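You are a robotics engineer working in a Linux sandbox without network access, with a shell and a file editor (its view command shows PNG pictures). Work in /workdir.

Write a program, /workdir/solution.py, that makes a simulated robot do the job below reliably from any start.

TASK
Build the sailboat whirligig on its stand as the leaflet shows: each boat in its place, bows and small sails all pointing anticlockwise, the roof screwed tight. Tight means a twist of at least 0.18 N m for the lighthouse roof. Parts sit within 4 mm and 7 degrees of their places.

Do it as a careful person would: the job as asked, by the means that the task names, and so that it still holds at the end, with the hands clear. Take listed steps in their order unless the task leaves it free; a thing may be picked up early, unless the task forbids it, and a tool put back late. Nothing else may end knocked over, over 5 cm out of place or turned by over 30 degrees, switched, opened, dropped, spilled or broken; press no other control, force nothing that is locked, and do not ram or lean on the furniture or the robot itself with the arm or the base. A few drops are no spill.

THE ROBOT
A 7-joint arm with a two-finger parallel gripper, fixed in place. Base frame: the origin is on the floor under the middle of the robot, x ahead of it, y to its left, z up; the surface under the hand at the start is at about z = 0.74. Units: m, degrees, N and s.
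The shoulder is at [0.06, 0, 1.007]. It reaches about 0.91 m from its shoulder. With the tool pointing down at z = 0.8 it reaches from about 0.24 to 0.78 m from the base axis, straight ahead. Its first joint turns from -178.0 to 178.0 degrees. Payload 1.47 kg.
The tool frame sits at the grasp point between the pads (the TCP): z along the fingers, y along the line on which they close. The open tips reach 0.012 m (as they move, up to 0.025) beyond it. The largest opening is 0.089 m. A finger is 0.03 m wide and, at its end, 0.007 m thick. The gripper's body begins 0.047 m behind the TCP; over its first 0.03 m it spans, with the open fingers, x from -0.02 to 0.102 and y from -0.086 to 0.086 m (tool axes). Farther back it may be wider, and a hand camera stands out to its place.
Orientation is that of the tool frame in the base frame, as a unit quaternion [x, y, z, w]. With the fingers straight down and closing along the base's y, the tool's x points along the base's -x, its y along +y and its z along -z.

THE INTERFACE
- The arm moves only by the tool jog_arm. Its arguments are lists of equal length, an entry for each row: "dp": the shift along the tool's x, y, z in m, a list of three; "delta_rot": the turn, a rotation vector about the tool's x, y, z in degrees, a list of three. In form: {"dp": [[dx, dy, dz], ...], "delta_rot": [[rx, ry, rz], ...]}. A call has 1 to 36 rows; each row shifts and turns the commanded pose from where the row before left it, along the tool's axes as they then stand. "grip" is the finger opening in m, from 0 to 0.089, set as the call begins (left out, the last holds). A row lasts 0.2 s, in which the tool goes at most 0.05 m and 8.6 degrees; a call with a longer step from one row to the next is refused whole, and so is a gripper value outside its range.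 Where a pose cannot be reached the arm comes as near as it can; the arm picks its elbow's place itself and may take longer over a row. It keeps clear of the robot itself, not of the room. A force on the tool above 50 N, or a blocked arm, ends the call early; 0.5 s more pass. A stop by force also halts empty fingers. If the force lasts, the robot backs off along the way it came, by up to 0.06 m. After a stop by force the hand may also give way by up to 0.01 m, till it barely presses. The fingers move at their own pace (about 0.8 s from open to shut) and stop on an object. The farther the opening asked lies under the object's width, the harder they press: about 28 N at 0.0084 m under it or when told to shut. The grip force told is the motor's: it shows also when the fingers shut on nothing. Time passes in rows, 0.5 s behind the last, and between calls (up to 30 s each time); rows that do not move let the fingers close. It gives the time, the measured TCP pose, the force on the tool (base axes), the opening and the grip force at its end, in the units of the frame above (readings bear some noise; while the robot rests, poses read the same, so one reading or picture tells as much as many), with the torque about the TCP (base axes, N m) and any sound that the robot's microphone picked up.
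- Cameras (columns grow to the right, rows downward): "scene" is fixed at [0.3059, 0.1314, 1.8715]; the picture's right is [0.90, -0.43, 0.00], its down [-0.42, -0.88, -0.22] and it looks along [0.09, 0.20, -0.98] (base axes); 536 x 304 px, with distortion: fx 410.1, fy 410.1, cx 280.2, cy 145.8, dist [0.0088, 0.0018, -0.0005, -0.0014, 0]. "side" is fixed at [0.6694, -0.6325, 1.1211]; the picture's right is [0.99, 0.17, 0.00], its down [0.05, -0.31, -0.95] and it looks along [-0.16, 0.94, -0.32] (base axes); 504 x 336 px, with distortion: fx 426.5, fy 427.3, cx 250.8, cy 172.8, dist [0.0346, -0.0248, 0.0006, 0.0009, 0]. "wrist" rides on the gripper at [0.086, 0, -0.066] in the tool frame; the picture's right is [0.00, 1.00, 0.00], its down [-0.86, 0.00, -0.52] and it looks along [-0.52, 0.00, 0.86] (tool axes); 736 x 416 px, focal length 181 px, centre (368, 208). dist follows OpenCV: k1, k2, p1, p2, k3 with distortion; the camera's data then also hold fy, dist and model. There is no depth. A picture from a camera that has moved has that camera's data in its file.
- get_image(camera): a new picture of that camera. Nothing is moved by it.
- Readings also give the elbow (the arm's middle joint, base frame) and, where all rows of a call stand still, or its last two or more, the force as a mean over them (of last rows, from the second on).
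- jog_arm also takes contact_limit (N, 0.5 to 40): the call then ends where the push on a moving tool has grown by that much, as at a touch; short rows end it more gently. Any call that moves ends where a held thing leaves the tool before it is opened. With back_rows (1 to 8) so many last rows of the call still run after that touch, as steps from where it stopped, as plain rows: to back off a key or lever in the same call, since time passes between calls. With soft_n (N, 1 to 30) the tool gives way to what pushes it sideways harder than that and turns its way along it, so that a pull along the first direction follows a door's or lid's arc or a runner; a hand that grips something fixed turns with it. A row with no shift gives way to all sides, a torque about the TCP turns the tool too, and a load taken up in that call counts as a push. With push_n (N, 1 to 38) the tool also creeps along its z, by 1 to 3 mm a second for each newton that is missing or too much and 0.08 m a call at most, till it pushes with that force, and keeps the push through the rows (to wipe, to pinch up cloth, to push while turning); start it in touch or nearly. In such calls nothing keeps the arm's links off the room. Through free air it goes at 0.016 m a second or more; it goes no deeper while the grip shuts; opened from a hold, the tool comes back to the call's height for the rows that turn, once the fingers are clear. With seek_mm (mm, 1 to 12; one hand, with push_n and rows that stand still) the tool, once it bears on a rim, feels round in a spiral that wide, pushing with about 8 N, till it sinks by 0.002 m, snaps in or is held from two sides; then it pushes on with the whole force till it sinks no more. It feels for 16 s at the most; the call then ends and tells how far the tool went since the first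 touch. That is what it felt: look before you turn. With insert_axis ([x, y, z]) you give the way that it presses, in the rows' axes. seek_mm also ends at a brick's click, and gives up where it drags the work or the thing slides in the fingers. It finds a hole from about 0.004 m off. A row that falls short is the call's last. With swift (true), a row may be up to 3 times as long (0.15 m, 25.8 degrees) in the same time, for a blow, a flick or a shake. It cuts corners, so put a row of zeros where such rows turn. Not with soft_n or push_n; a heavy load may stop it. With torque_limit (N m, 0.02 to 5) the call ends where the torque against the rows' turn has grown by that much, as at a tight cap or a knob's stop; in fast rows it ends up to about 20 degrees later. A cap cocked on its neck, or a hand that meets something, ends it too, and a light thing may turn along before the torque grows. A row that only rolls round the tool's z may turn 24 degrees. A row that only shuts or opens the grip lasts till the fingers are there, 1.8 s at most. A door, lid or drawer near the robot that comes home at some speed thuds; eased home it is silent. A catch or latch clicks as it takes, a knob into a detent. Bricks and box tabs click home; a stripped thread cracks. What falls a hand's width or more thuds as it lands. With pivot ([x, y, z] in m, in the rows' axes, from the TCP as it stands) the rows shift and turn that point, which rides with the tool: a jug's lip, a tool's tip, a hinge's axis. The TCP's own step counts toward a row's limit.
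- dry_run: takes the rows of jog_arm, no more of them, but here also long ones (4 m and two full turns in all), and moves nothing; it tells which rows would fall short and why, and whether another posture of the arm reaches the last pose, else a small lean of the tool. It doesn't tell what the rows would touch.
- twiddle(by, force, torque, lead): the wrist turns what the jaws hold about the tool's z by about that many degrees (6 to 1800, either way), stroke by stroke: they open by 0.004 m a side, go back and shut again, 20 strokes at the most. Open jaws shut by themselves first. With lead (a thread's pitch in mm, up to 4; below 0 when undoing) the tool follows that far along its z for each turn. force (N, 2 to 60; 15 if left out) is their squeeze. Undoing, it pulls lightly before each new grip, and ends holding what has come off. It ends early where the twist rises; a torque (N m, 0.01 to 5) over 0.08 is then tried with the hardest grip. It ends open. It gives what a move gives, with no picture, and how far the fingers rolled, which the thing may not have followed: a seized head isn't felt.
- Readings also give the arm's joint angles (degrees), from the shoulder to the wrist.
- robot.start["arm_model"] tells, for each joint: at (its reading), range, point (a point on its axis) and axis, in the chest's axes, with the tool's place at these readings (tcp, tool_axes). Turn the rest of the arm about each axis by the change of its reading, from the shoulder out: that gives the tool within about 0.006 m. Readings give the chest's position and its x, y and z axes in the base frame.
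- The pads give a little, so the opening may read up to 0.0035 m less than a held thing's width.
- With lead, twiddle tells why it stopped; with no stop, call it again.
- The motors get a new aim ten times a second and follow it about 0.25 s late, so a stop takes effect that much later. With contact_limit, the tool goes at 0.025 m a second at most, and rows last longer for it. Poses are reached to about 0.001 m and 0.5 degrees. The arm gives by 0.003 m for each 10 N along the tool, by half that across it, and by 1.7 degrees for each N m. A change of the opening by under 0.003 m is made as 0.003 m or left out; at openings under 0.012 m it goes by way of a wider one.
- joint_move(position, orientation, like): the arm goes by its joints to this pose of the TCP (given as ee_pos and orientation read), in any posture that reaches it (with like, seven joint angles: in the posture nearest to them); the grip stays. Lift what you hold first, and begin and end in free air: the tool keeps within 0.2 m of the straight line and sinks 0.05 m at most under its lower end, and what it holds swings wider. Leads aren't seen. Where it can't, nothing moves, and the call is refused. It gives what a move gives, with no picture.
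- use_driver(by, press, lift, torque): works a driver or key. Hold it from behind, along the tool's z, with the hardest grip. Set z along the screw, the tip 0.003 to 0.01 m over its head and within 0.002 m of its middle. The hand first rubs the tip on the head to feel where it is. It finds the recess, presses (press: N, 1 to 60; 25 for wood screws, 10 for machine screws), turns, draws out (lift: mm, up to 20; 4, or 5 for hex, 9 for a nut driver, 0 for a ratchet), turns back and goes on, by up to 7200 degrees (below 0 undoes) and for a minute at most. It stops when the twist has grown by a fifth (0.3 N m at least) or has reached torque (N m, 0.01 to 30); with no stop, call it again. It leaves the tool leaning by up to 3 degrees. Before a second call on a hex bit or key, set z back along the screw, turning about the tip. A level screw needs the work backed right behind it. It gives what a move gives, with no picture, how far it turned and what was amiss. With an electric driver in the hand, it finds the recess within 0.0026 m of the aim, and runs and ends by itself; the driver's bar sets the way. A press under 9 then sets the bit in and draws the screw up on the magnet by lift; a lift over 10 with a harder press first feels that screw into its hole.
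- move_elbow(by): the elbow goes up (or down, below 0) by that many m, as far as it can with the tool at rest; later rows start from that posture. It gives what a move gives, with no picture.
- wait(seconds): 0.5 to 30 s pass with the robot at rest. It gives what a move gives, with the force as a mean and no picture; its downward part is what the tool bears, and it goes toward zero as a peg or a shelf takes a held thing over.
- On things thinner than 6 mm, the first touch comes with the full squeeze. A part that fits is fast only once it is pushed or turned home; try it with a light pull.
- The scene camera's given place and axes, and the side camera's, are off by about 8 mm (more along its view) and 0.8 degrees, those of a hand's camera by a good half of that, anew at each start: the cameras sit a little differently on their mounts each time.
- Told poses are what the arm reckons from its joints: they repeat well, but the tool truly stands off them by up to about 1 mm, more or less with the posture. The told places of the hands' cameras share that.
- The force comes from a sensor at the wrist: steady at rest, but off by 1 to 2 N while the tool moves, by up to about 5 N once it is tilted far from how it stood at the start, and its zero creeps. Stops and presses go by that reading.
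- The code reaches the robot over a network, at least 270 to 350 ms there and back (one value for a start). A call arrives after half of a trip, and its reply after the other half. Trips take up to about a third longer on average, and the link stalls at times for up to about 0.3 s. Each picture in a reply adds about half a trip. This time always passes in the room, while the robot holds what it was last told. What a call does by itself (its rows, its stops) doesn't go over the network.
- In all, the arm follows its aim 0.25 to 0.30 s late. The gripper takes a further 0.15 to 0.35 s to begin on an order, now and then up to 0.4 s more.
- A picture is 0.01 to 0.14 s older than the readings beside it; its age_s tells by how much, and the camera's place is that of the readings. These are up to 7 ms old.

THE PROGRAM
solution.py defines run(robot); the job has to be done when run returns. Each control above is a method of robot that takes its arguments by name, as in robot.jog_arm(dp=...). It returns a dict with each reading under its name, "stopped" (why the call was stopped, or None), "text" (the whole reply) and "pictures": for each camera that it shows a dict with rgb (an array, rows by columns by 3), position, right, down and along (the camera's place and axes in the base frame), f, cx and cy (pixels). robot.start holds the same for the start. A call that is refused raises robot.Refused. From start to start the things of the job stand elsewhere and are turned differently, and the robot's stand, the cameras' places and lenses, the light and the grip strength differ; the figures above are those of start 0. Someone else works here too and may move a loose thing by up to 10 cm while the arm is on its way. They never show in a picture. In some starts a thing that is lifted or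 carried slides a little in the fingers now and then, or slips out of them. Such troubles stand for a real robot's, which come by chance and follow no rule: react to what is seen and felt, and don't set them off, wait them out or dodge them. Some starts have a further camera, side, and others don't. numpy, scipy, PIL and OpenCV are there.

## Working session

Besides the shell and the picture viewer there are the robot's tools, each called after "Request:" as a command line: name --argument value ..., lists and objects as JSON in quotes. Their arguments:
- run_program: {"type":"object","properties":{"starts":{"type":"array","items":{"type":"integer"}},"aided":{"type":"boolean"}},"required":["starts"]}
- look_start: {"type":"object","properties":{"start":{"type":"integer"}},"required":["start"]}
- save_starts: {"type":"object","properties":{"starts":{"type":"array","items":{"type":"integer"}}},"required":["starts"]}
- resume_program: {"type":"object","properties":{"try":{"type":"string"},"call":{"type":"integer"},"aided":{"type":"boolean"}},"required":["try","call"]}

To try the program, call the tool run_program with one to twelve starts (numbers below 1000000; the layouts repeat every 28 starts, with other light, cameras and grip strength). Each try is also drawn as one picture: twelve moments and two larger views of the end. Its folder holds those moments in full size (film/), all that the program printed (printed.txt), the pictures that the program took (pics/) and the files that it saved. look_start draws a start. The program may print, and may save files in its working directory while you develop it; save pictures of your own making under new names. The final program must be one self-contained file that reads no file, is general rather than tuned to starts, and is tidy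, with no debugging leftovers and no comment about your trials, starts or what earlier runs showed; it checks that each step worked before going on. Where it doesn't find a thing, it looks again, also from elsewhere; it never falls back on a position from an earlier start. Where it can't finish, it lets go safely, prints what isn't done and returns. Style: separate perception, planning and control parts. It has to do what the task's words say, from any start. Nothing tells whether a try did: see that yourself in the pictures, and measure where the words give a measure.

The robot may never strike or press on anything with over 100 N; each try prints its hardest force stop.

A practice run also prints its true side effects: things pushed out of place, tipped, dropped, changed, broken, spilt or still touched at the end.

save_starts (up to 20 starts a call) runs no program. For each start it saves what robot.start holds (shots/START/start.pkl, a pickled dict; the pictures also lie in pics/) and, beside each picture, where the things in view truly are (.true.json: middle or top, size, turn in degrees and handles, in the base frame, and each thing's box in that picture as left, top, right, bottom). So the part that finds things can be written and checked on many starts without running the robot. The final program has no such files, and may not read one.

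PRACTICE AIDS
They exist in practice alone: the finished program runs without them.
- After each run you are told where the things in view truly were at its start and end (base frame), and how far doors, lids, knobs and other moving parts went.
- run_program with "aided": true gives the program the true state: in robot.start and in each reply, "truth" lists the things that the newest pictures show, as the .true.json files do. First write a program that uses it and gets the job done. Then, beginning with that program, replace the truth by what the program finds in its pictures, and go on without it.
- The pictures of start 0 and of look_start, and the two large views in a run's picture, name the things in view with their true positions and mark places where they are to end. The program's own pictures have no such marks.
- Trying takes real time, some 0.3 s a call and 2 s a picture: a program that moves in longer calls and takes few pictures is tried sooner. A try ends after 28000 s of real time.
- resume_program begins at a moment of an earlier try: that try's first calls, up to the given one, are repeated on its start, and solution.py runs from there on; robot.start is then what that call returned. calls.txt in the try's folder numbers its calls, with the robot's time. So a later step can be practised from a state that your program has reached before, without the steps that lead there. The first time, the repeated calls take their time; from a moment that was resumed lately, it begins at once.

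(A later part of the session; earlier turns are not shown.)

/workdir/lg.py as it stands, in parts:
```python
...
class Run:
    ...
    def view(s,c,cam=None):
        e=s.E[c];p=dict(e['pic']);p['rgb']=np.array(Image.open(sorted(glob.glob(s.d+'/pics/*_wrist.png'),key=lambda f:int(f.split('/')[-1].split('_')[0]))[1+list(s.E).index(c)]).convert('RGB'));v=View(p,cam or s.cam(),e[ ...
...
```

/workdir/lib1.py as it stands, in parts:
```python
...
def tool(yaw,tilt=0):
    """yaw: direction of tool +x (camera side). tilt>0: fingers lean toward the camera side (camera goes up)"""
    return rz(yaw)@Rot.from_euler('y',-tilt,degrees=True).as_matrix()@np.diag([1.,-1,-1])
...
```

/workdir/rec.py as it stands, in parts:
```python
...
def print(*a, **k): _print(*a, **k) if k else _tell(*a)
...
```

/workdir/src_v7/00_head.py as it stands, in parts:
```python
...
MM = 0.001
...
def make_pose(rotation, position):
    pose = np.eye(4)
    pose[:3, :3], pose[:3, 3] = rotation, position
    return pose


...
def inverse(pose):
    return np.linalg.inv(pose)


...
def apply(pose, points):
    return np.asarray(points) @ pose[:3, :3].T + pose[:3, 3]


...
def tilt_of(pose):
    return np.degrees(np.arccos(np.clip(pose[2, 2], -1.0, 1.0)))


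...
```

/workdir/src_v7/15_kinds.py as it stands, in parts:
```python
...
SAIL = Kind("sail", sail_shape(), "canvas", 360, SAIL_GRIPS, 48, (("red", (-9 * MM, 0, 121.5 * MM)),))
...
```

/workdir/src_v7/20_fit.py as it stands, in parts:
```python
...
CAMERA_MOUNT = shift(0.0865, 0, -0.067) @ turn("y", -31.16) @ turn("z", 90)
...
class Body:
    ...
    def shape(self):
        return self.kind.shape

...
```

```bash
cd /workdir && cat src/45_plan.py
```

```text
def wrist_turn(tool):
    return wrap(untilted_heading(tool) - bearing(tool[:3, 3]))


def arc(start, end):
    """Poses from start to end that swing round the shoulder and never wind the wrist up."""
    def numbers(tool):
        direction = bearing(tool[:3, 3])
        lean = lean_of(turn("z", -direction) @ tool)
        return np.r_[direction, radius(tool[:3, 3]), tool[2, 3], wrist_turn(tool), lean]

    first, change = numbers(start), numbers(end) - numbers(start)
    length = np.linalg.norm([np.radians(change[0]) * 0.6, change[1], change[2]])
    count = int(max(length / 0.04, (abs(change[3]) + np.degrees(np.linalg.norm(change[4:]))) / 12)) + 1
    return [polar(*row[:3]) @ twist(np.r_[row[4:], 0, 0, 0]) @ turn("z", row[3]) @ FINGERS_DOWN
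            for row in first + np.linspace(0, 1, count + 1)[1:, None] * change]


def box_distance(boxes, pose, points, far=0.04):
    """The distance from boxes (given in the frame pose) to the nearest of the points, far at most."""
    local = apply(inverse(pose), points)
    local = local[((local > boxes[:, 0].min(0) - far) & (local < boxes[:, 1].max(0) + far)).all(1)]
    outside = np.maximum(np.maximum(boxes[:, None, 0] - local, local - boxes[:, None, 1]), 0)
    return np.sqrt(np.einsum("ijk,ijk->ij", outside, outside).min(initial=far ** 2))


def lowest_point(boxes, pose):
    return pose[2, 3] + (boxes * pose[2, :3]).min(1).sum(1).min()


def hand_on(frame, width, tilt):
    """The tool's pose for a grip, leaning by tilt; the tips' low corner then takes the grip's place."""
    half_finger, angle = 15 * MM, np.radians(tilt)
    ahead = 0.85 * half_finger * np.cos(angle) * np.clip(tilt / 30, -1, 1)
    return (frame @ shift(ahead, 0, half_finger * abs(np.sin(angle))) @ turn("y", -tilt)
            @ FINGERS_DOWN @ shift(z=-fingertip(width)))


def room_below(grip, pose):
    """For a part at a pose: how far past the grip's point the tips can go before they meet the table."""
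    return apply(pose, grip.point)[2] - TABLE_Z - 0.7 * MM - (grip.width / 2 + 14 * MM) * abs(pose[2, :3] @ grip.axis)


def grip_frame(grip, pose):
    """For a part at a pose: a frame in it with y along the grip, z upward and its origin where the tips go."""
    ahead = unit(np.cross(grip.axis, pose[2, :3]))
    axes = np.column_stack([ahead, grip.axis, np.cross(ahead, grip.axis)])
    return make_pose(axes, grip.point) @ shift(z=-min(grip.depth, room_below(grip, pose)))


def lean_cost(degrees):
    return abs(degrees) / 30 + (degrees / 35) ** 2


def release_pose(kind, hold, width):
    """How a held part is let go over the origin: as near to upright as the hand allows, or a sail flat.

    A part with a finger beneath it has to stand on its edge, or it would roll off that finger.
    """
    axis = np.cross(UP, hold[:3, 2]) + 1e-6 * hold[:3, 1]
    axis = unit(axis * (abs(axis) == abs(axis).max()) if kind.symmetry else axis)
    by_its_edges, finger_beneath = abs(hold[:3, 1])[::2] > 0.7
    for lean in np.radians(range(0, 180, 5) if kind is not SAIL else (90, 0) if by_its_edges else (0, 90)):
        pose = twist(np.r_[lean * axis, 0, 0, 0])
        pose = shift(*-apply(pose, kind.shape.middle)[:2], -kind.shape.bottom(pose)) @ pose
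        fall = max(0.7 * MM - lowest_point(hand_boxes(width + 10 * MM), pose @ hold), 0)
        if tilt_of(pose @ hold) > 124 and fall < (MM if finger_beneath else 0.02):
            break
    return shift(z=fall) @ pose


@dataclass
class Grasp:
    """How a part is taken up: by which grip, the tool's pose, and the opening on the way in.

    It is blind if other things hide much of the part from the camera on the way.
    """
    cost: float = np.inf
    grip: Grip = None
    tool: np.ndarray = None
    opening: float = 0.0
    blind: bool = False


def cheaper(first, second):
    return second if second.cost < first.cost else first


class Planner:
    """Chooses grasps, places and routes that the arm can reach and that touch nothing.

    With some dither, its choices among the good ones vary, so that a failed way isn't taken again and again.
    """

    HOVER = 0.06
    WIDEST = 0.088
    WRIST_LIMIT = 160
    TILTS = (0, 10, -10, 20, -20, 28, -28, 35, -35, 42, 48, 55)

    def __init__(self, kinematics, scene):
        self.kinematics, self.scene = kinematics, scene
        self.dither, self.random = 0.0, np.random.default_rng(0)

    def obstacles(self, *ignored):
        standing = [body for body in self.scene.without(*ignored) if not body.held]
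        return np.vstack([self.scene.clutter] + [body.skin for body in standing])

    def clearance(self, tool, opening, points, held=None):
        """The room round the hand, the forearm and what is held; -1 if the pose can't be had."""
        boxes = hand_boxes(opening)
        room = box_distance(boxes, tool, points)
        if held:
            slides = (0.0, SAIL_SLIDE) if held.kind is SAIL else (0.0,)
            room = min(room, *(held.shape.distance(tool @ shift(z=slide) @ held.pose, points) for slide in slides))
        if room < MM or lowest_point(boxes, tool) < TABLE_Z + 0.5 * MM:
            return -1.0
        angles = self.kinematics.solve(tool)
        if angles is None:
            return -1.0
        forearm = self.kinematics.forearm(angles)
        return min(room, cdist(points[points[:, 2] > forearm[:, 2].min() - 0.1], forearm).min(initial=1.0) - 0.06)

    def access(self, tool, opening, points, rises):
        """What it costs to bring the hand straight down to a pose; infinite if it can't be done."""
        room = np.inf
        for rise in rises:
            room = min(room, self.clearance(shift(z=rise) @ tool, opening, points))
            if room < 1.5 * MM:
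                return np.inf
        roll, bend, spin = self.kinematics.solve(shift(z=rises[0]) @ tool)[4:]
        if abs(spin) > self.WRIST_LIMIT:
            return np.inf
        strain = (max(abs(roll) - 70, 0) + max(10 - bend, 0)) / 12
        return strain + max(0.0, 8 - room / MM) / 2 + abs(wrist_turn(tool)) / 150 + self.random.uniform(0, self.dither)

    def cheapest(self, tools, cost_of):
        """The tool pose of least cost, trying those first that turn the wrist least."""
        best = np.inf, None
        for tool in sorted(tools, key=lambda tool: abs(wrist_turn(tool))):
            if abs(wrist_turn(tool)) / 150 >= best[0]:
                break
            best = min(best, (cost_of(tool), tool), key=itemgetter(0))
        return best

    def holds(self, body, grips):
        """The ways to hold a part as it lies, cheapest first: cost, grip and the tool in the part's frame."""
        found = []
        level = [grip for grip in grips if abs(body.pose[2, :3] @ grip.axis) < 0.4
                 and not (grip.deep and room_below(grip, body.pose) < grip.depth - MM)]
        for grip, tilt in product(level, self.TILTS):
            if abs(tilt) <= grip.tilt:
                for yaw in (0, 180) if len(lookalikes(body)) < 3 else (0,):
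                    hold = hand_on(grip_frame(grip, body.pose) @ turn("z", yaw), grip.width, tilt)
                    if box_distance(hand_boxes(grip.width + 10 * MM), hold, body.shape.skin) > 1.5 * MM:
                        cost = grip.cost + lean_cost(tilt) + lean_cost(180 - tilt_of(hold)) + 0.3 * (tilt < 0)
                        found.append((cost, grip, hold))
        return sorted(found, key=itemgetter(0))

    def blind(self, body, tool):
        """Whether other things hide much of a part from the camera while the hand comes down to a pose."""
        points = apply(body.pose, body.shape.points[::4])
        screens = [(other.shape, other.pose) for other in self.scene.without(body, self.scene.held)]
        eyes = apply(tool, CAMERA_MOUNT[:3, 3]) + np.outer((0, self.HOVER), UP)
        return min(in_sight(points, eye, screens).mean() for eye in eyes) < 0.5

    def grasp(self, body, grip, hold):
        """The best way in to a part with a given hold, with the jaws as wide as there is room for."""
        def cost_of(tool):
            cost = self.access(tool, opening, points, (0, self.HOVER, 0.03))
            return cost + 10 * (cost < np.inf and self.blind(body, tool))

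        best, points = Grasp(), self.obstacles()
        for spare, least_cost in ((18 * MM, 0), (10 * MM, 1.5), (5 * MM, 2.7)):
            opening = min(grip.width + spare, self.WIDEST)
            if least_cost < best.cost:
                cost, tool = self.cheapest([pose @ hold for pose in lookalikes(body)], cost_of)
                best = cheaper(best, Grasp(cost, grip, tool, opening, cost < np.inf and self.blind(body, tool)))
        return best

    def best_grasp(self, body, grips, further_cost=lambda grip, hold: 0.0, slant=180):
        """The best grasp of a part that leans by slant at most, counting what it costs afterwards; or None."""
        best = Grasp()
        for cost, grip, hold in self.holds(body, grips):
            if cost < best.cost:
                cost += further_cost(grip, hold) if 179 - tilt_of(hold) < slant else np.inf
            if cost < best.cost:
                grasp = self.grasp(body, grip, hold)
                grasp.cost += cost
                best = cheaper(best, grasp)
        return best if best.grip else None

    def placing(self, poses, depth, hold, width, points):
        """The best of the tool poses that bring a held part down to one of the poses."""
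        rises = max(depth - 0.04, 0), max(depth + 0.025, self.HOVER)
        return self.cheapest([pose @ hold for pose in poses],
                             lambda tool: self.access(tool, width + 10 * MM, points, rises))

    def way_out(self, body):
        """The shift away from the stand after which a part can be lifted straight up; mostly nil."""
        points, outward = self.obstacles(body), unit((body.middle - self.scene.the(STAND).middle) * (1, 1, 0))
        for step in np.arange(0, 0.2, 0.02)[:, None] * outward:
            poses = [shift(*step + rise * UP) @ body.pose for rise in (0.025, 0.045, self.HOVER)]
            if min(body.shape.distance(pose, points) for pose in poses) > MM:
                return step
        return np.zeros(3)

    def fitting(self, body, joint):
        """The best grasp for lifting a part straight up and fitting it at a joint, or None."""
        if self.way_out(body).any():
            return None
        points, seats = self.obstacles(body), self.scene.seats(joint)
        grasp = self.best_grasp(body, body.kind.fitting_grips,
                                lambda grip, hold: self.placing(seats, joint.depth, hold, grip.width, points)[0],
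                                body.kind.slant)
        return grasp if grasp and not grasp.blind else None

    def parking(self, body):
        """The best grasp for bringing a part to where it is easier to take up, or None.

        A sail goes into the rack, or else is laid across it; other parts end nearer to upright.
        """
        def further_cost(grip, hold):
            tilt = tilt_of(release_pose(body.kind, hold, grip.width))
            return tilt / 5 + (0 if tilt < max(tilt_of(body.pose) - 42, 30) else 20)

        racking = (self.fitting(body, joint) for joint in self.free_slots() if body.kind is SAIL)
        return next(filter(None, racking), None) or self.best_grasp(body, body.kind.grips, further_cost)

    def dragging(self, body):
        """For a part that no grasp gets at: where the shut tips press on it and where they drag it to; or None."""
        points, skin, start = self.obstacles(body), body.skin, body.pose

        def gain(step):
            rooms = [body.shape.distance(shift(*share * step) @ start, points, 0.1) for share in (0.2, 0.5, 1)]
            body.pose = shift(*step) @ start
            goal, freed = body.middle, min(rooms) > 0 and bool(self.best_grasp(body, body.kind.grips))
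            body.pose = start
            offshore = max(0.04 - inland(self.scene.ground, goal), 0)
            return np.dot(rooms, (5, 2, 1)) + 0.3 * freed - abs(radius(goal) - 0.5) - 5 * offshore

        steps = sorted((length * turn("z", yaw)[:3, 0] for length, yaw in product((0.06, 0.11), range(0, 360, 30))),
                       key=gain, reverse=True)
        spots = np.random.default_rng(0).choice(skin, 12)
        tops = [max(skin[near], key=itemgetter(2)) for near in cdist(spots[:, :2], skin[:, :2]) < 0.015]
        tops.sort(key=lambda top: np.linalg.norm(top - skin.mean(0)))
        for step, tilt, top, yaw in product(steps[:8], (0, 20, 35, 48), tops, (0, 45, -45, 90, -90, 135, -135, 180)):
            tool = hand_on(upright(*top, bearing(top) + yaw), 0.0, tilt)
            if all(self.clearance(shift(*share * step + rise * UP) @ tool, 0.0, points) > 5 * MM
                   for rise, share in product((0, 0.03, self.HOVER), (0, 0.5, 1))):
                return tool, step
        return None

    def squaring(self, body):
        """The best grasp for squaring a part on its seat, or None."""
        return self.best_grasp(body, [grip for grip in body.kind.grips if grip.axis[2] == 0])

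    def free_spot(self, width, near):
        """The tool's pose for putting the held part on bare table, in easy reach and clear of the whirligig."""
        body, points, stand = self.scene.held, self.obstacles(), self.scene.the(STAND)
        hold, corners = inverse(body.pose), body.shape.boxes.reshape(-1, 3)
        rest = release_pose(body.kind, hold, width)
        spots = [polar(direction, distance, TABLE_Z)
                 for direction, distance in product(range(-70, 110, 5), np.arange(0.36, 0.65, 0.04))]
        spots = sorted((spot for spot in spots if inland(self.scene.ground, spot[:2, 3]) > 0.03),
                       key=lambda spot: gap(spot, near))
        yaws = range(0, 360, 15)
        if (body.kind in HULLS and tilt_of(rest) < 20) or (body.kind is not SAIL and tilt_of(rest) > 45):
            # Laid crosswise, it can be taken either way round afterwards.
            yaws = [yaw for yaw in yaws if 45 <= (yaw + untilted_heading(rest @ hold)) % 180 <= 135]
        for (sweep, room, choices), spot in product(((0.21, 0.03, 4), (0.21, 0.01, 1), (0.0, 0.01, 1)), spots):
            poses = [pose for pose in (spot @ turn("z", yaw) @ rest for yaw in yaws)
                     if gap(spot, stand.pose) > sweep + body.shape.extent / 2
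                     and min(inland(self.scene.table, point) for point in apply(pose, corners)) > room
                     and body.shape.distance(pose, points) > room]
            tool = self.placing(poses, 0.035, hold, width, points)[1] if len(poses) >= choices else None
            if tool is not None:
                return tool
        return None

    def perch(self, width):
        """The tool's pose for laying the held sail across the rack, or None.

        Its flag is too thin to be gripped on the table. Jutting out over the rack's edge, it can be.
        """
        rack, hold = self.scene.the(RACK), inverse(self.scene.held.pose)
        rest, others, points = release_pose(SAIL, hold, width), self.obstacles(rack), self.obstacles()
        best = np.inf, None
        for x, yaw in product(np.linspace(-0.105, 0.105, 7), range(0, 360, 15)):
            sail = Body(SAIL, rack.pose @ upright(x, 0, RACK_TOP - TABLE_Z, yaw) @ rest)
            if tilt_of(rest) > 45 and SAIL.shape.distance(sail.pose, others) > 0.01:
                cost = self.access(sail.pose @ hold, width + 10 * MM, points, (0, self.HOVER))
                if cost < best[0] and (grasp := self.best_grasp(sail, [FLAG_GRIP], slant=SAIL.slant)):
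                    best = min(best, (cost + grasp.cost, sail.pose @ hold), key=itemgetter(0))
        return best[1]

    def free_slots(self):
        """The joints of the rack that hold no sail, the nearest to the robot first."""
        free = [joint for joint in RACK_JOINTS if not self.scene.at(joint)]
        return sorted(free, key=lambda joint: radius(self.scene.seat(joint)[:3, 3]))

    def free_slot(self, width):
        """A joint of the rack to which the held sail can be brought, or None."""
        hold, points = inverse(self.scene.held.pose), self.obstacles()
        return next((joint for joint in self.free_slots() if 179 - tilt_of(hold) < SAIL.slant
                     and self.placing(self.scene.seats(joint), joint.depth, hold, width, points)[0] < np.inf), None)

    def cross_heading(self):
        """The heading for the teal arm that keeps the pegs in reach and the boats clear of other things."""
        stand = self.scene.the(STAND)
        skins = [body.skin for body in self.scene.without(stand) if body.kind not in (BRASS_DISC, TEAL_ARM)]
        boat = np.vstack([np.linspace((0, 0, 0), (140, 0, 0), 15), np.linspace((122, -45, 0), (122, 67, 0), 12)]) * MM

        def cost(yaw):
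            boats = [apply(upright(*stand.pose[:3, 3], yaw + quarter), boat) for quarter in range(0, 360, 90)]
            reach = np.array([radius(points[-5]) for points in boats])
            total = (np.maximum(np.maximum(reach - 0.67, 0.31 - reach), 0) ** 2).sum() / 0.03 ** 2
            for skin in skins:
                away = cdist(np.vstack(boats)[:, :2], skin[:, :2]).min()
                total += max(0, 1 - away / 0.06) * (10 if skin[:, 2].max() > TABLE_Z + 0.06 else 1)
            return total

        def workable(yaw):
            arms = [upright(*stand.pose[:3, 3], yaw + turned) @ ROD_JOINTS[1].offset
                    for turned in np.add.outer(range(0, 360, 90), (-5, 5)).flat]
            parts = [Body(HULLS[0], arm @ HULL_JOINTS[0].offset) for arm in arms]
            parts += [Body(SAIL, hull.pose @ SAIL_JOINTS[0].offset) for hull in parts]
            return all(self.best_grasp(part, part.kind.fitting_grips, slant=part.kind.slant) for part in parts)

        yaws = sorted(bearing(stand.pose[:3, 3]) + np.arange(-45, 45, 5), key=cost)
        return next(filter(workable, yaws), yaws[0])

    def in_the_way(self):
        """The parts that lie where they couldn't be taken up once the cross is on."""
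        stand, blocked = self.scene.the(STAND), []
        poses = {body: body.pose for body in self.scene.bodies}
        for yaw in (-4, 4):
            stand.pose = poses[stand] @ turn("z", yaw)
            for joint in ROD_JOINTS + HULL_JOINTS:
                if body := self.scene.the(joint.kind):
                    near = gap(body.pose, stand.pose) < 0.2 + body.shape.extent
                    if near and joint not in ROD_JOINTS[:2] and body not in blocked and not self.fitting(body, joint):
                        blocked.append(body)
                    body.pose = self.scene.seat(joint)
            for body, pose in poses.items():
                body.pose = pose
        return blocked

    def next_sail(self, joints):
        """The joint and the sail to bring together next: the hardest pair of the easiest pairing."""
        sails, no_way = self.scene.spare_sails(), 100
        grasps = [[self.fitting(sail, joint) for joint in joints] for sail in sails]
        costs = np.array([[grasp.cost if grasp else no_way for grasp in row] for row in grasps])
        row, column = max(zip(*linear_sum_assignment(costs)), key=lambda pair: costs[pair] % no_way)
        return joints[column], sails[row]

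    def viewpoints(self, tool, opening, aside, back=0.03):
        """Free poses near the given one, set aside and back so that the camera sees past the fingers; best first."""
        points = self.obstacles()
        for rise, share in product((0.025, 0.055, 0.09, 0.13, 0.18, 0.24), (1, 0)):
            choices = []
            for side in (aside, -aside):
                wanted = shift(z=rise) @ tool @ shift(-share * back, side)
                pose = self.within_reach(wanted)
                room = self.clearance(pose, opening, points, self.scene.held)
                if room > 8 * MM:
                    choices.append((room - 2 * gap(pose, wanted), pose))
            yield from (pose for _, pose in sorted(choices, key=itemgetter(0), reverse=True))
        yield self.within_reach(shift(z=0.24) @ tool)

    def clear_height(self, tool, opening, room):
        """How far above a pose the hand first has so much room round it."""
        boxes, points = hand_boxes(opening), self.obstacles()
        return next((rise for rise in np.arange(0, 0.2, MM)
                     if box_distance(boxes, shift(z=rise) @ tool, points) > room), 0.2)

    def within_reach(self, tool):
        """The pose itself, or the nearest one at that height that the arm reaches."""
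        wrist = apply(tool, (0, 0, -0.2))
        inward = unit((SHOULDER - wrist) * (1, 1, 0)) * np.sign(radius(wrist) - 0.42)
        for step in np.arange(0, 0.6, 0.01):
            if self.kinematics.solve(shift(*step * inward) @ tool) is not None:
                return shift(*step * inward) @ tool
        return tool

    def climb(self, tool, height):
        """Poses that lead up to a height, as straight as the arm's reach allows."""
        count = int(np.ceil(max(height - tool[2, 3], 0) / 0.03))
        return [self.within_reach(shift(z=rise) @ tool) for rise in np.linspace(0, height - tool[2, 3], count + 1)[1:]]

    def route(self, start, end, opening):
        """Poses that lead from start to end: up, round and down, no higher than is needed; or None."""
        points, held = self.obstacles(), self.scene.held

        def room(poses):
            return min((self.clearance(tool, opening, points, held) for tool in poses), default=1.0)

        best, wanted = (-np.inf, None), min(0.025, abs(room([start])) - MM, room([end]) - MM)
        for height in np.arange(max(start[2, 3], end[2, 3]), 1.2, 0.025):
            up, down = [start] + self.climb(start, height), self.climb(end, height)[::-1] + [end]
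            over = [self.within_reach(tool) for tool in arc(up[-1], down[0])[:-1]]
            spare = min(room(over[1:-1]) - 0.025, room(up[1:] + over[:1] + over[-1:] + down) - wanted)
            best = max(best, (spare, up[1:] + up[-1:] + over + down[:1] + down), key=itemgetter(0))
            if spare >= 0:
                break
        return best[1] if best[0] > -0.5 and wanted > 0 else None
```

```bash
cd /workdir && cat src/20_fit.py; sed -n 220,262p src/10_models.py; cat dv.py
```

```text
# ======================================================================================
# Perception
# ======================================================================================

CAMERA_MOUNT = shift(0.0865, 0, -0.067) @ turn("y", -31.16) @ turn("z", 90)

# How far a fit may turn a body (degrees) and shift it (mm) about and along x, y and z.
ON_TABLE = (0, 0, 5, 8, 8, 0)
ON_SEAT = (0, 0, 2, 1.5, 1.5, 0)
IN_HAND = (1.5, 5, 0, 4, 1.5, 4)
SLIDING = (0, 0, 0, 0, 0.5, 4)
TUMBLED = (8, 8, 8, 6, 6, 6)

# Hue range (degrees), then the saturations and brightnesses (table = 1) at which a match
# is nil and full.
COLOURS = {
    "table": (None, (0.16, 0.08), (0.4, 0.6)),
    "white": (None, (0.33, 0.25), (1.1, 2.1)),
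    "canvas": (None, (0.45, 0.35), (1.1, 1.8)),
    "black": (None, (9, 8), (0.95, 0.35)),
    "red": ((-12, 16), (0.25, 0.35), (0.3, 0.5)),
    "orange": ((20, 45), (0.24, 0.32), (0.8, 1.1)),
    "wood": ((18, 45), (0.11, 0.19), (0.8, 1.1)),
    "brass": ((24, 56), (0.1, 0.18), (0.6, 0.8)),
    "yellow": ((35, 62), (0.12, 0.2), (0.7, 1.0)),
    "green": ((95, 128), (0.09, 0.17), (0.25, 0.45)),
    "sea green": ((127, 160), (0.07, 0.15), (0.25, 0.45)),
    "teal": ((163, 198), (0.14, 0.22), (0.25, 0.45)),
    "blue": ((205, 236), (0.2, 0.3), (0.25, 0.45)),
}


@dataclass(eq=False)
class Body:
    """A thing and its pose (in the tool frame while it is held).

    joint is where it sits, if it isn't loose, and checked tells that it was seen to be home there.
    """
    kind: Kind
    pose: np.ndarray
    held: bool = False
    joint: Joint = None
    checked: bool = False

    @property
    def shape(self):
        return self.kind.shape

    @property
    def middle(self):
        return apply(self.pose, self.shape.middle)

    @property
    def skin(self):
        return apply(self.pose, self.shape.skin)

    @property
    def tumbled(self):
        """Whether it doesn't stand upright, as no loose sail does."""
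        return tilt_of(self.pose) > 5 or (self.kind is SAIL and not self.joint)

    def pose_in(self, view):
        return view.tool @ self.pose if self.held else self.pose


class HandCamera:
    """How the camera truly sits, relative to its told pose, and how it shows the table's grey."""

    def __init__(self):
        self.error = np.zeros(6)
        self.correction = np.eye(4)
        self.grey = np.full(3, 110, np.float32)


def ramp(values, nil, full):
    return np.clip((values - nil) / (full - nil), 0, 1)


def in_sight(points, eye, screens):
    """Which points an eye sees past the screens, each a shape and its pose."""
    seen = np.ones(len(points), bool)
    for shape, pose in screens:
        back = inverse(pose)
        seen[seen] = ~shape.hides(apply(back, points[seen]), apply(back, eye), 1.2 * MM)
    return seen


class View:
    """One picture of the hand camera."""

    def __init__(self, picture, camera, opening):
        axes = np.column_stack([picture["right"], picture["down"], picture["along"]])
        self.told = make_pose(Rotation.from_matrix(axes).as_matrix(), picture["position"])
        self.tool = self.told @ inverse(CAMERA_MOUNT)
        self.camera, self.hand = camera, hand_shape(round(opening / MM))
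        self.focal = picture["f"]
        self.centre = np.array([picture["cx"], picture["cy"]]) - 0.5
        self.image = cv2.GaussianBlur(np.asarray(picture["rgb"], np.float32), (0, 0), 0.6)
        self.size = np.array(self.image.shape[1::-1])

    @property
    def pose(self):
        return self.told @ self.camera.correction

    def project(self, points):
        local = apply(inverse(self.pose), points)
        return self.centre + self.focal * local[..., :2] / np.maximum(local[..., 2:], 1e-3)

    def sample(self, pixels, image):
        return cv2.remap(image, np.asarray(pixels, np.float32), None, cv2.INTER_LINEAR,
                         borderMode=cv2.BORDER_REPLICATE)

    @cached_property
    def tints(self):
        return cv2.split(cv2.cvtColor(self.image / self.camera.grey, cv2.COLOR_RGB2HSV))

    @lru_cache(maxsize=8)
    def likeness(self, colour):
        """For each pixel, how well it matches one of the COLOURS (or print), from 0 to 1."""
        if colour == "print":
            shade = np.log(self.image.mean(2) + 8)
            return ramp(cv2.GaussianBlur(abs(shade - cv2.GaussianBlur(shade, (0, 0), 2)), (0, 0), 2), 0.02, 0.04)
        hues, saturations, brightnesses = COLOURS[colour]
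        hue, saturation, brightness = self.tints
        match = ramp(saturation, *saturations) * ramp(brightness, *brightnesses)
        if hues:
            match *= ramp(abs(wrap(hue - sum(hues) / 2)) - (hues[1] - hues[0]) / 2, 4, -4)
        return match

    def silhouette(self, shape, pose, grow=0):
        """The pixels that a shape covers, grown (or shrunk) by some pixels."""
        mask = np.zeros(self.image.shape[:2], np.uint8)
        for corners in shape.corners:
            if apply(inverse(self.pose) @ pose, corners)[:, 2].max() > 0.02:
                pixels = np.clip(self.project(apply(pose, corners)), -5e4, 5e4)
                cv2.fillConvexPoly(mask, cv2.convexHull((8 * pixels).round().astype(np.int32)), 1, shift=3)
        kernel = np.ones((2 * abs(grow) + 1,) * 2, np.uint8)
        return (cv2.dilate if grow > 0 else cv2.erode)(mask, kernel) > 0

    @cached_property
    def hand_pixels(self):
        return self.silhouette(self.hand, self.tool, 5)

    @cached_property
    def steepness(self):
        """For each pixel, the cosine between its ray and the plumb line."""
        pixels = np.dstack(np.meshgrid(*map(np.arange, self.size)))
        rays = unit(np.dstack([pixels - self.centre, np.full(pixels.shape[:2], self.focal)]))
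        return np.maximum(-rays @ self.told[2, :3], 0).astype(np.float32)

    def free_of(self, others):
        """The pixels that show neither the hand nor any of the others."""
        covered = self.hand_pixels.copy()
        for body in others:
            covered |= self.silhouette(body.shape, body.pose_in(self), 1)
        return ~covered

    def colour_distance(self, colour, others):
        """For each pixel, how far off the nearest one of a colour is; little where others cover it."""
        own = (self.likeness(colour) > 0.3) & ~self.hand_pixels
        for body in others:
            own &= ~self.silhouette(body.shape, body.pose_in(self), 2) | (self.likeness(body.kind.colour) < 0.1)
        distance = cv2.distanceTransform(np.uint8(~own), cv2.DIST_L2, 3)
        return np.where(self.free_of(others), 6 * np.log1p(distance / 6), np.clip(distance, 1, 3)).astype(np.float32)

    def sees(self, points, others=()):
        """Which points are in the picture and hidden neither by the hand nor by others."""
        pixels = self.project(points)
        seen = ((pixels > 4) & (pixels < self.size - 5)).all(-1)
        screens = [(self.hand, self.tool)] + [(body.shape, body.pose_in(self)) for body in others]
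        seen[seen] = in_sight(points[seen], self.pose[:3, 3], screens)
        return seen

    def edges_of(self, body, others=()):
        """The visible edge points of a body: places, pixels, pixel normals and weights."""
        pose = body.pose_in(self)
        eye = apply(inverse(pose), self.pose[:3, 3])
        points, tangents, weights = body.shape.edges_from(eye)
        seen = ~body.shape.hides(points, eye, -0.25 * MM)
        points, tangents = apply(pose, points), tangents @ pose[:3, :3].T
        seen[seen] = self.sees(points[seen], [b for b in others if b is not body])
        points, pixels = points[seen], self.project(points[seen])
        along = unit(self.project(points + 0.5 * MM * tangents[seen]) - pixels)
        return points, pixels, along[:, ::-1] * (1, -1), weights[seen]

    def find_edges(self, pixels, normals, reach):
        """For each pixel, the offset along its normal to the likeliest edge, and how distinct that is."""
        steps = np.arange(-reach - 2.0, reach + 2.01, 0.5)
        profile = self.sample(pixels[:, None] + steps[:, None] * normals[:, None], self.image)
        slope = np.linalg.norm(profile[:, 2:] - profile[:, :-2], axis=2)
        before, middle, after = slope[:, :-2], slope[:, 1:-1], slope[:, 2:]
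        merit = np.sqrt(middle) * np.exp(-0.5 * (steps[2:-2] / (0.6 * reach)) ** 2)
        merit *= (middle >= before) & (middle > after)
        pick = np.arange(len(pixels)), merit.argmax(1)
        bend = np.minimum(before[pick] - 2 * middle[pick] + after[pick], -1e-6)
        offset = steps[2:-2][pick[1]] + np.clip(0.25 * (before[pick] - after[pick]) / bend, -0.5, 0.5)
        return offset, np.clip((middle[pick] - 2.0) / 10.0, 0.0, 1.0) * (merit[pick] > 0)


def fit(bodies, views, others=(), play=ON_TABLE, reaches=(4, 3, 2, 1.5, 1.5), calibrate=False):
    """Moves the bodies (and the camera's mount) until their edges lie on those in the views."""
    camera, everything = views[0].camera, list(bodies) + [b for b in others if b not in bodies]
    play = np.tile(np.r_[np.radians(play[:3]), np.array(play[3:]) * MM], len(bodies))
    play = np.r_[play, np.r_[np.radians([0.8] * 3), [6 * MM] * 3] * calibrate]
    free, moved = play > 0, np.r_[np.zeros(6 * len(bodies)), camera.error]
    for reach in reaches:
        rows, offsets, weights = [np.zeros((0, len(play)))], [np.zeros(0)], [np.zeros(0)]
        for view, (index, body) in product(views, enumerate(bodies)):
            points, pixels, normals, weight = view.edges_of(body, everything)
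            if len(points) < 5:
                continue
            offset, distinct = view.find_edges(pixels, normals, reach)
            local = apply(inverse(view.pose), points)
            pull = np.c_[normals, -(normals * local[:, :2]).sum(1) / local[:, 2]] * view.focal / local[:, 2:]
            frame = (view.tool if body.held else np.eye(4)) @ shift(*body.middle)
            own_pull = pull @ view.pose[:3, :3].T @ frame[:3, :3]
            row = np.zeros((len(points), len(play)))
            row[:, 6 * index:6 * index + 6] = np.c_[np.cross(apply(inverse(frame), points), own_pull), own_pull]
            row[:, -6:] = -np.c_[np.cross(local, pull), pull]
            rows.append(row)
            offsets.append(offset)
            weights.append(weight * distinct)
        rows, offsets, weights = np.vstack(rows)[:, free], np.concatenate(offsets), np.concatenate(weights)
        step, stiffness = np.zeros(len(play)), 1 / play[free] ** 2
        for scale in (0.6, 0.4, 0.3, 0.3):
            trust = weights / (1 + ((offsets - rows @ step[free]) / (scale * reach)) ** 2) ** 2
            step[free] = np.linalg.solve(rows.T * trust @ rows + np.diag(stiffness),
                                         rows.T @ (trust * offsets) - stiffness * moved[free])
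        moved += step
        camera.error, camera.correction = moved[-6:].copy(), twist(moved[-6:])
        for index, body in enumerate(bodies):
            body.pose = about(body.middle, twist(step[6 * index:6 * index + 6])) @ body.pose


def support(body, views, others=()):
    """The share of a body's visible edges that the views bear out (0 if too few are visible)."""
    agreed = total = 0.0
    for view in views:
        points, pixels, normals, weight = view.edges_of(body, others)
        if len(points) >= 5:
            offset, distinct = view.find_edges(pixels, normals, 1.5)
            agreed += (weight * distinct * np.exp(-0.5 * (offset / 0.8) ** 2)).sum()
            total += weight.sum()
    return agreed / max(total, 15.0)
def fingertip(opening):
    """How far the tips reach beyond the TCP: the fingers ride on a linkage."""
    return -0.0299 + np.sqrt(0.055 ** 2 - (opening / 2 - 0.009) ** 2)


def hand_boxes(opening):
    """The hand as boxes (low and high corner, tool frame); the first two are the tips."""
    half, tip = opening / 2 / MM, fingertip(opening) / MM
    boxes = []
    for x, thick, z0, z1 in ((15, 7, tip - 17, tip), (16, 11, tip - 38, tip - 17),
                             (16, 19, tip - 52, tip - 38), (16, 36, tip - 70, tip - 52)):
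        boxes += [((-x, half, z0), (x, half + thick, z1)), ((-x, -half - thick, z0), (x, -half, z1))]
    knuckle = min(half + 56, 87)
    boxes += [((-12, -knuckle, -100), (12, knuckle, tip - 62)),
              ((-28, -54, -75), (28, 54, -47)),
              ((-39, -54, -175), (39, 54, -75)),
              ((-63, -22, -120), (-30, 22, -78)),
              ((70, -18, -100), (108, 18, -58)),
              ((30, -8, -130), (80, 8, -85)),
              ((-50, -50, -290), (50, 50, -175))]
    return np.array(boxes) * MM


@lru_cache(maxsize=None)
def hand_shape(opening_mm):
    """The fingers and the palm, which hide things from the hand camera."""
    shape = Shape()
    for low, high in hand_boxes(opening_mm * MM)[:10]:
        shape.solid(list(product(*zip(low / MM, high / MM))))
    return shape
import glob,pickle,cv2,numpy as np
for f in sorted(glob.glob('/workdir/src/*.py')): exec(compile(open(f).read(),f,'exec'))
from mont import mont
def load(run): return pickle.load(open(glob.glob('/workdir/runs/%s*/log.pkl'%run)[0],'rb'))
def mkviews(L,cam): 
    V=[]
    for p in L:
        v=View(p,cam,p['reading']['gripper_width']);v.rgb=p['rgb'];v.tag=p['tag'];V.append(v)
    return V
def overlay(v,bodies,others=(),z=4,size=None,pad=12):
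    E=[v.edges_of(b,list(bodies)+list(others)) for b in bodies];px=np.vstack([e[1] for e in E])
    if len(px)==0: return np.zeros((50,50,3),np.uint8)
    lo=np.maximum(px.min(0)-pad,0).astype(int);hi=np.minimum(px.max(0)+pad,v.size).astype(int)
    if size: z=size/max(hi-lo)
    im=cv2.resize(np.ascontiguousarray(v.rgb[lo[1]:hi[1],lo[0]:hi[0],::-1]),None,fx=z,fy=z,interpolation=cv2.INTER_CUBIC)
    for p in px: cv2.circle(im,tuple(np.round(((p-lo+0.5)*z-0.5)*4).astype(int)),4,(255,0,255),-1,cv2.LINE_AA,2)
    return im
def label(im,t): 
    im=np.ascontiguousarray(im);cv2.putText(im,t,(3,14),0,0.5,(0,0,0),3);cv2.putText(im,t,(3,14),0,0.5,(0,255,255),1);return im
np.set_printoptions(suppress=True,precision=4,linewidth=200)
def rectify(v,T,x0,x1,y0,y1,res=0.15,grid=10):
    X,Y=np.meshgrid(np.arange(x0,x1,res),np.arange(y1,y0,-res));P=apply(T,np.stack([X,Y,0*X],-1)*MM)
    px=v.project(P).astype(np.float32);im=cv2.remap(np.ascontiguousarray(v.rgb[:,:,::-1]),px[...,0],px[...,1],cv2.INTER_CUBIC)
    for x in range(int(np.ceil(x0/grid))*grid,int(x1),grid):
        for y in range(int(np.ceil(y0/grid))*grid,int(y1),grid): cv2.drawMarker(im,(int(round((x-x0)/res)),int(round((y1-y)/res))),(0,0,255) if x and y else (255,0,0),0,7,1)
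    return im
```

```bash
cd /workdir && export OMP_NUM_THREADS=1 OPENBLAS_NUM_THREADS=1 && cat > hs2.py <<'E'
from lg import *
rows=[]
for d in sorted(glob.glob('runs/0[2-4]*')):
    if not os.path.exists(d+'/log.pkl') or not os.path.isdir(d+'/pics'): continue
    try: R=Run(d.split('/')[-1])
    except Exception as e: continue
    first=None
    for c,e in R.E.items():
        h=[b for b in e['bodies'] if b[2] and b[0]=='sail']
        if not h or not e['truth']: first=None; continue
        p=e['pic'];told=make_pose(Rotation.from_matrix(np.column_stack([p['right'],p['down'],p['along']])).as_matrix(),p['position']);tool=told@inverse(CAMERA_MOUNT)
        P=h[0][1];m=apply(tool@P,SAIL.shape.middle);T=[t for t in e['truth'] if 'sail' in t['name'] and 'leaf' not in t['name']]
        if not T: continue
        t=min(T,key=lambda t:np.linalg.norm(t['centre']-m))
        off=(t['centre']-m)@(tool@P)[:3,:3]/MM
        if np.linalg.norm(off)>50 or abs(P[1,1])<0.7 or tilt_of(tool@P)>2: continue
        rows.append((d.split('/')[-1],c,off,t['tilt'],P,t))
pickle.dump(rows,open('hs2.pkl','wb'))
print(len(rows), rows[0][5])
for r in rows:
    if r[3]>1 or np.linalg.norm(r[2])>3: print(r[0],r[1],r[2].round(1),r[3],'bow' if r[4][0,0]>0 else 'stern','tilt %.0f'%(180-tilt_of(r[4])),np.round(inverse(r[4])[:3,3]/MM))
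print(Counter(('bow' if r[4][0,0]>0 else 'stern',round((180-tilt_of(r[4]))*np.sign(r[4][0,2]))) for r in rows))
E
python3 hs2.py | cut -c1-400 | head -90
```

```text
272 {'name': 'wooden sail', 'centre': [0.629, -0.192, 0.914], 'size': [0.096, 0.005, 0.128], 'yaw': 37.0, 'tilt': 0, 'foot_top_z': [0.849, 0.978]}
020_start3 446 [-4.2 -0.4  0.1] 0 bow tilt 0 [  1.   0. 101.]
020_start3 487 [-4.1  0.4 -0. ] 0 bow tilt 0 [  2.   0. 101.]
022_start18 471 [-3.1 -0.4  0.8] 0 stern tilt 0 [ -2.   0. 101.]
022_start6 526 [-0.6 -0.1 -5.5] 3 bow tilt 0 [  1.  -0. 101.]
024_start25 920 [-0.  0. -3.] 2 stern tilt 0 [  0.  -0. 101.]
025_start34 649 [  1.6  -0.9 -31.4] 2 stern tilt 0 [ -0.   0. 101.]
025_start34 708 [ 14.8  -1.1 -40.3] 16 stern tilt 2 [ 0. -1. 99.]
025_start34 812 [ 2.4 -0.6 -2.2] 1 stern tilt 25 [ 9. -0. 99.]
025_start34 983 [-1.1  0.8 -7.2] 2 bow tilt 4 [  6.  -0. 103.]
025_start34 1065 [-1.2  0.1 -8.1] 1 bow tilt 6 [  5.   1. 101.]
028_start42 420 [ -1.8   0.6 -10.2] 16 bow tilt 16 [ 8.  0. 85.]
028_start42 425 [-3.9  0.4  1.7] 16 bow tilt 16 [ 6.  0. 96.]
028_start42 487 [-5.   0.7  1.8] 17 bow tilt 16 [ 5.  0. 96.]
028_start42 597 [-0.8 -0.1 -7.1] 26 bow tilt 0 [ -2.  -0. 101.]
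028_start42 659 [ -0.1   0.8 -12.7] 26 bow tilt 0 [-1.  0. 95.]
028_start42 772 [-1.1  0.7 -8.2] 15 bow tilt 15 [ 8.  0. 88.]
028_start42 777 [-3.2  0.8  0.6] 15 bow tilt 15 [ 5.  0. 97.]
028_start42 839 [-4.5  0.3  2. ] 15 bow tilt 15 [ 4.  0. 98.]
029_start58 469 [ 0.8  0.3 -3.8] 2 bow tilt 0 [  1.   0. 101.]
029_start60 682 [-0.4  0.1 -2.7] 2 stern tilt 20 [  1.  -0. 104.]
029_start60 727 [ 1.1  0.6 -4.9] 3 stern tilt 0 [  0.  -0. 101.]
033_start67 463 [ 0.4  0.1 -6.2] 2 stern tilt 0 [ -1.   0. 100.]
033_start67 468 [ 0.4 -0.4 -0.4] 2 stern tilt 0 [ -0.  -0. 107.]
034_start72 345 [ 0.3 -0.2 -5.2] 3 bow tilt 10 [ -0.  -0. 103.]
038_start73 637 [ -1.5  -0.  -27.8] 1 bow tilt 0 [  0.  -0. 100.]
038_start74 457 [ -0.4   0.1 -23.8] 0 bow tilt 10 [ -1.  -0. 103.]
038_start75 421 [ 0.5 -0.4 -2.5] 2 stern tilt 0 [  1.   0. 101.]
038_start77 389 [ 1.   0.4 -4.4] 3 stern tilt 0 [  0.  -0. 101.]
038_start82 386 [ 1.6  0.2 -6.3] 3 stern tilt 0 [  1.  -0. 101.]
038_start82 391 [ 0.7  0.3 -0. ] 4 stern tilt 0 [  1.   0. 108.]
038_start83 522 [ 3.  -0.2 -7.1] 6 stern tilt 28 [  1.   0. 107.]
038_start83 527 [ 2.5  0.7 -0.8] 6 stern tilt 28 [  0.   0. 114.]
038_start83 732 [ 0.  -0.  -4.3] 2 stern tilt 0 [ -0.  -0. 100.]
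047_start84 497 [ 1.2  0.4 -4.8] 2 stern tilt 20 [  0.   0. 105.]
047_start88 480 [ 0.7 -0.5 -2.5] 2 stern tilt 0 [  0.   0. 100.]
047_start89 514 [ 0.8  0.  -4.1] 3 stern tilt 0 [  1.   0. 100.]
049_start1019 339 [ 0.1  0.5 -9.6] 4 stern tilt 20 [ -0.   0. 105.]
049_start1019 344 [ 1.1  0.4 -0.3] 4 stern tilt 20 [ -0.  -0. 113.]
049_start1019 414 [ 1.4  0.7 -8.6] 5 stern tilt 20 [ -0.  -0. 113.]
049_start1019 419 [ 1.7  0.2 -0.2] 5 stern tilt 20 [ -0.  -0. 121.]
049_start1019 544 [ 1.8 -0.5 -4.2] 3 bow tilt 0 [ -0.   0. 101.]
Counter({('stern', 0): 128, ('bow', 0): 76, ('stern', 20): 13, ('stern', 10): 10, ('stern', 28): 9, ('stern', -10): 5, ('bow', 28): 5, ('bow', 10): 4, ('stern', 42): 3, ('stern', 25): 3, ('bow', -16): 3, ('bow', -15): 3, ('stern', 48): 2, ('bow', -10): 2, ('stern', 1): 2, ('stern', 2): 1, ('bow', -4): 1, ('bow', -6): 1, ('bow', 1): 1})
```

```bash
cd /workdir && export OMP_NUM_THREADS=1 OPENBLAS_NUM_THREADS=1 && cat > hs3.py <<'E'
from lg import *
from PIL import ImageDraw
cases=[a.split(':') for a in sys.argv[1:]]
ims=[]
for r,c in cases:
    R=Run(r);c=int(c);ks=list(R.E);i=ks.index(c)
    j=max(k for k in range(i) if not any(b[2] for b in R.E[ks[k]]['bodies']))
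    for cc in (ks[j],c):
        v=R.view(cc);im=Image.fromarray((255*(v.rgb/255.)**0.7).astype(np.uint8)).crop((346,90,390,370)).resize((132,840),Image.LANCZOS);ImageDraw.Draw(im).text((2,2),'%s %d'%(r[4:],cc),fill='yellow');ims.append(im)
W=Image.new('RGB',(134*len(ims),840))
for i,im in enumerate(ims): W.paste(im,(134*i,0))
W.save('v/a.png')
E
python3 hs3.py 022_start6:526 028_start42:420 038_start73:637 034_start72:345 038_start83:522 049_start1019:339 038_start82:386
```

```text
(no output)
```

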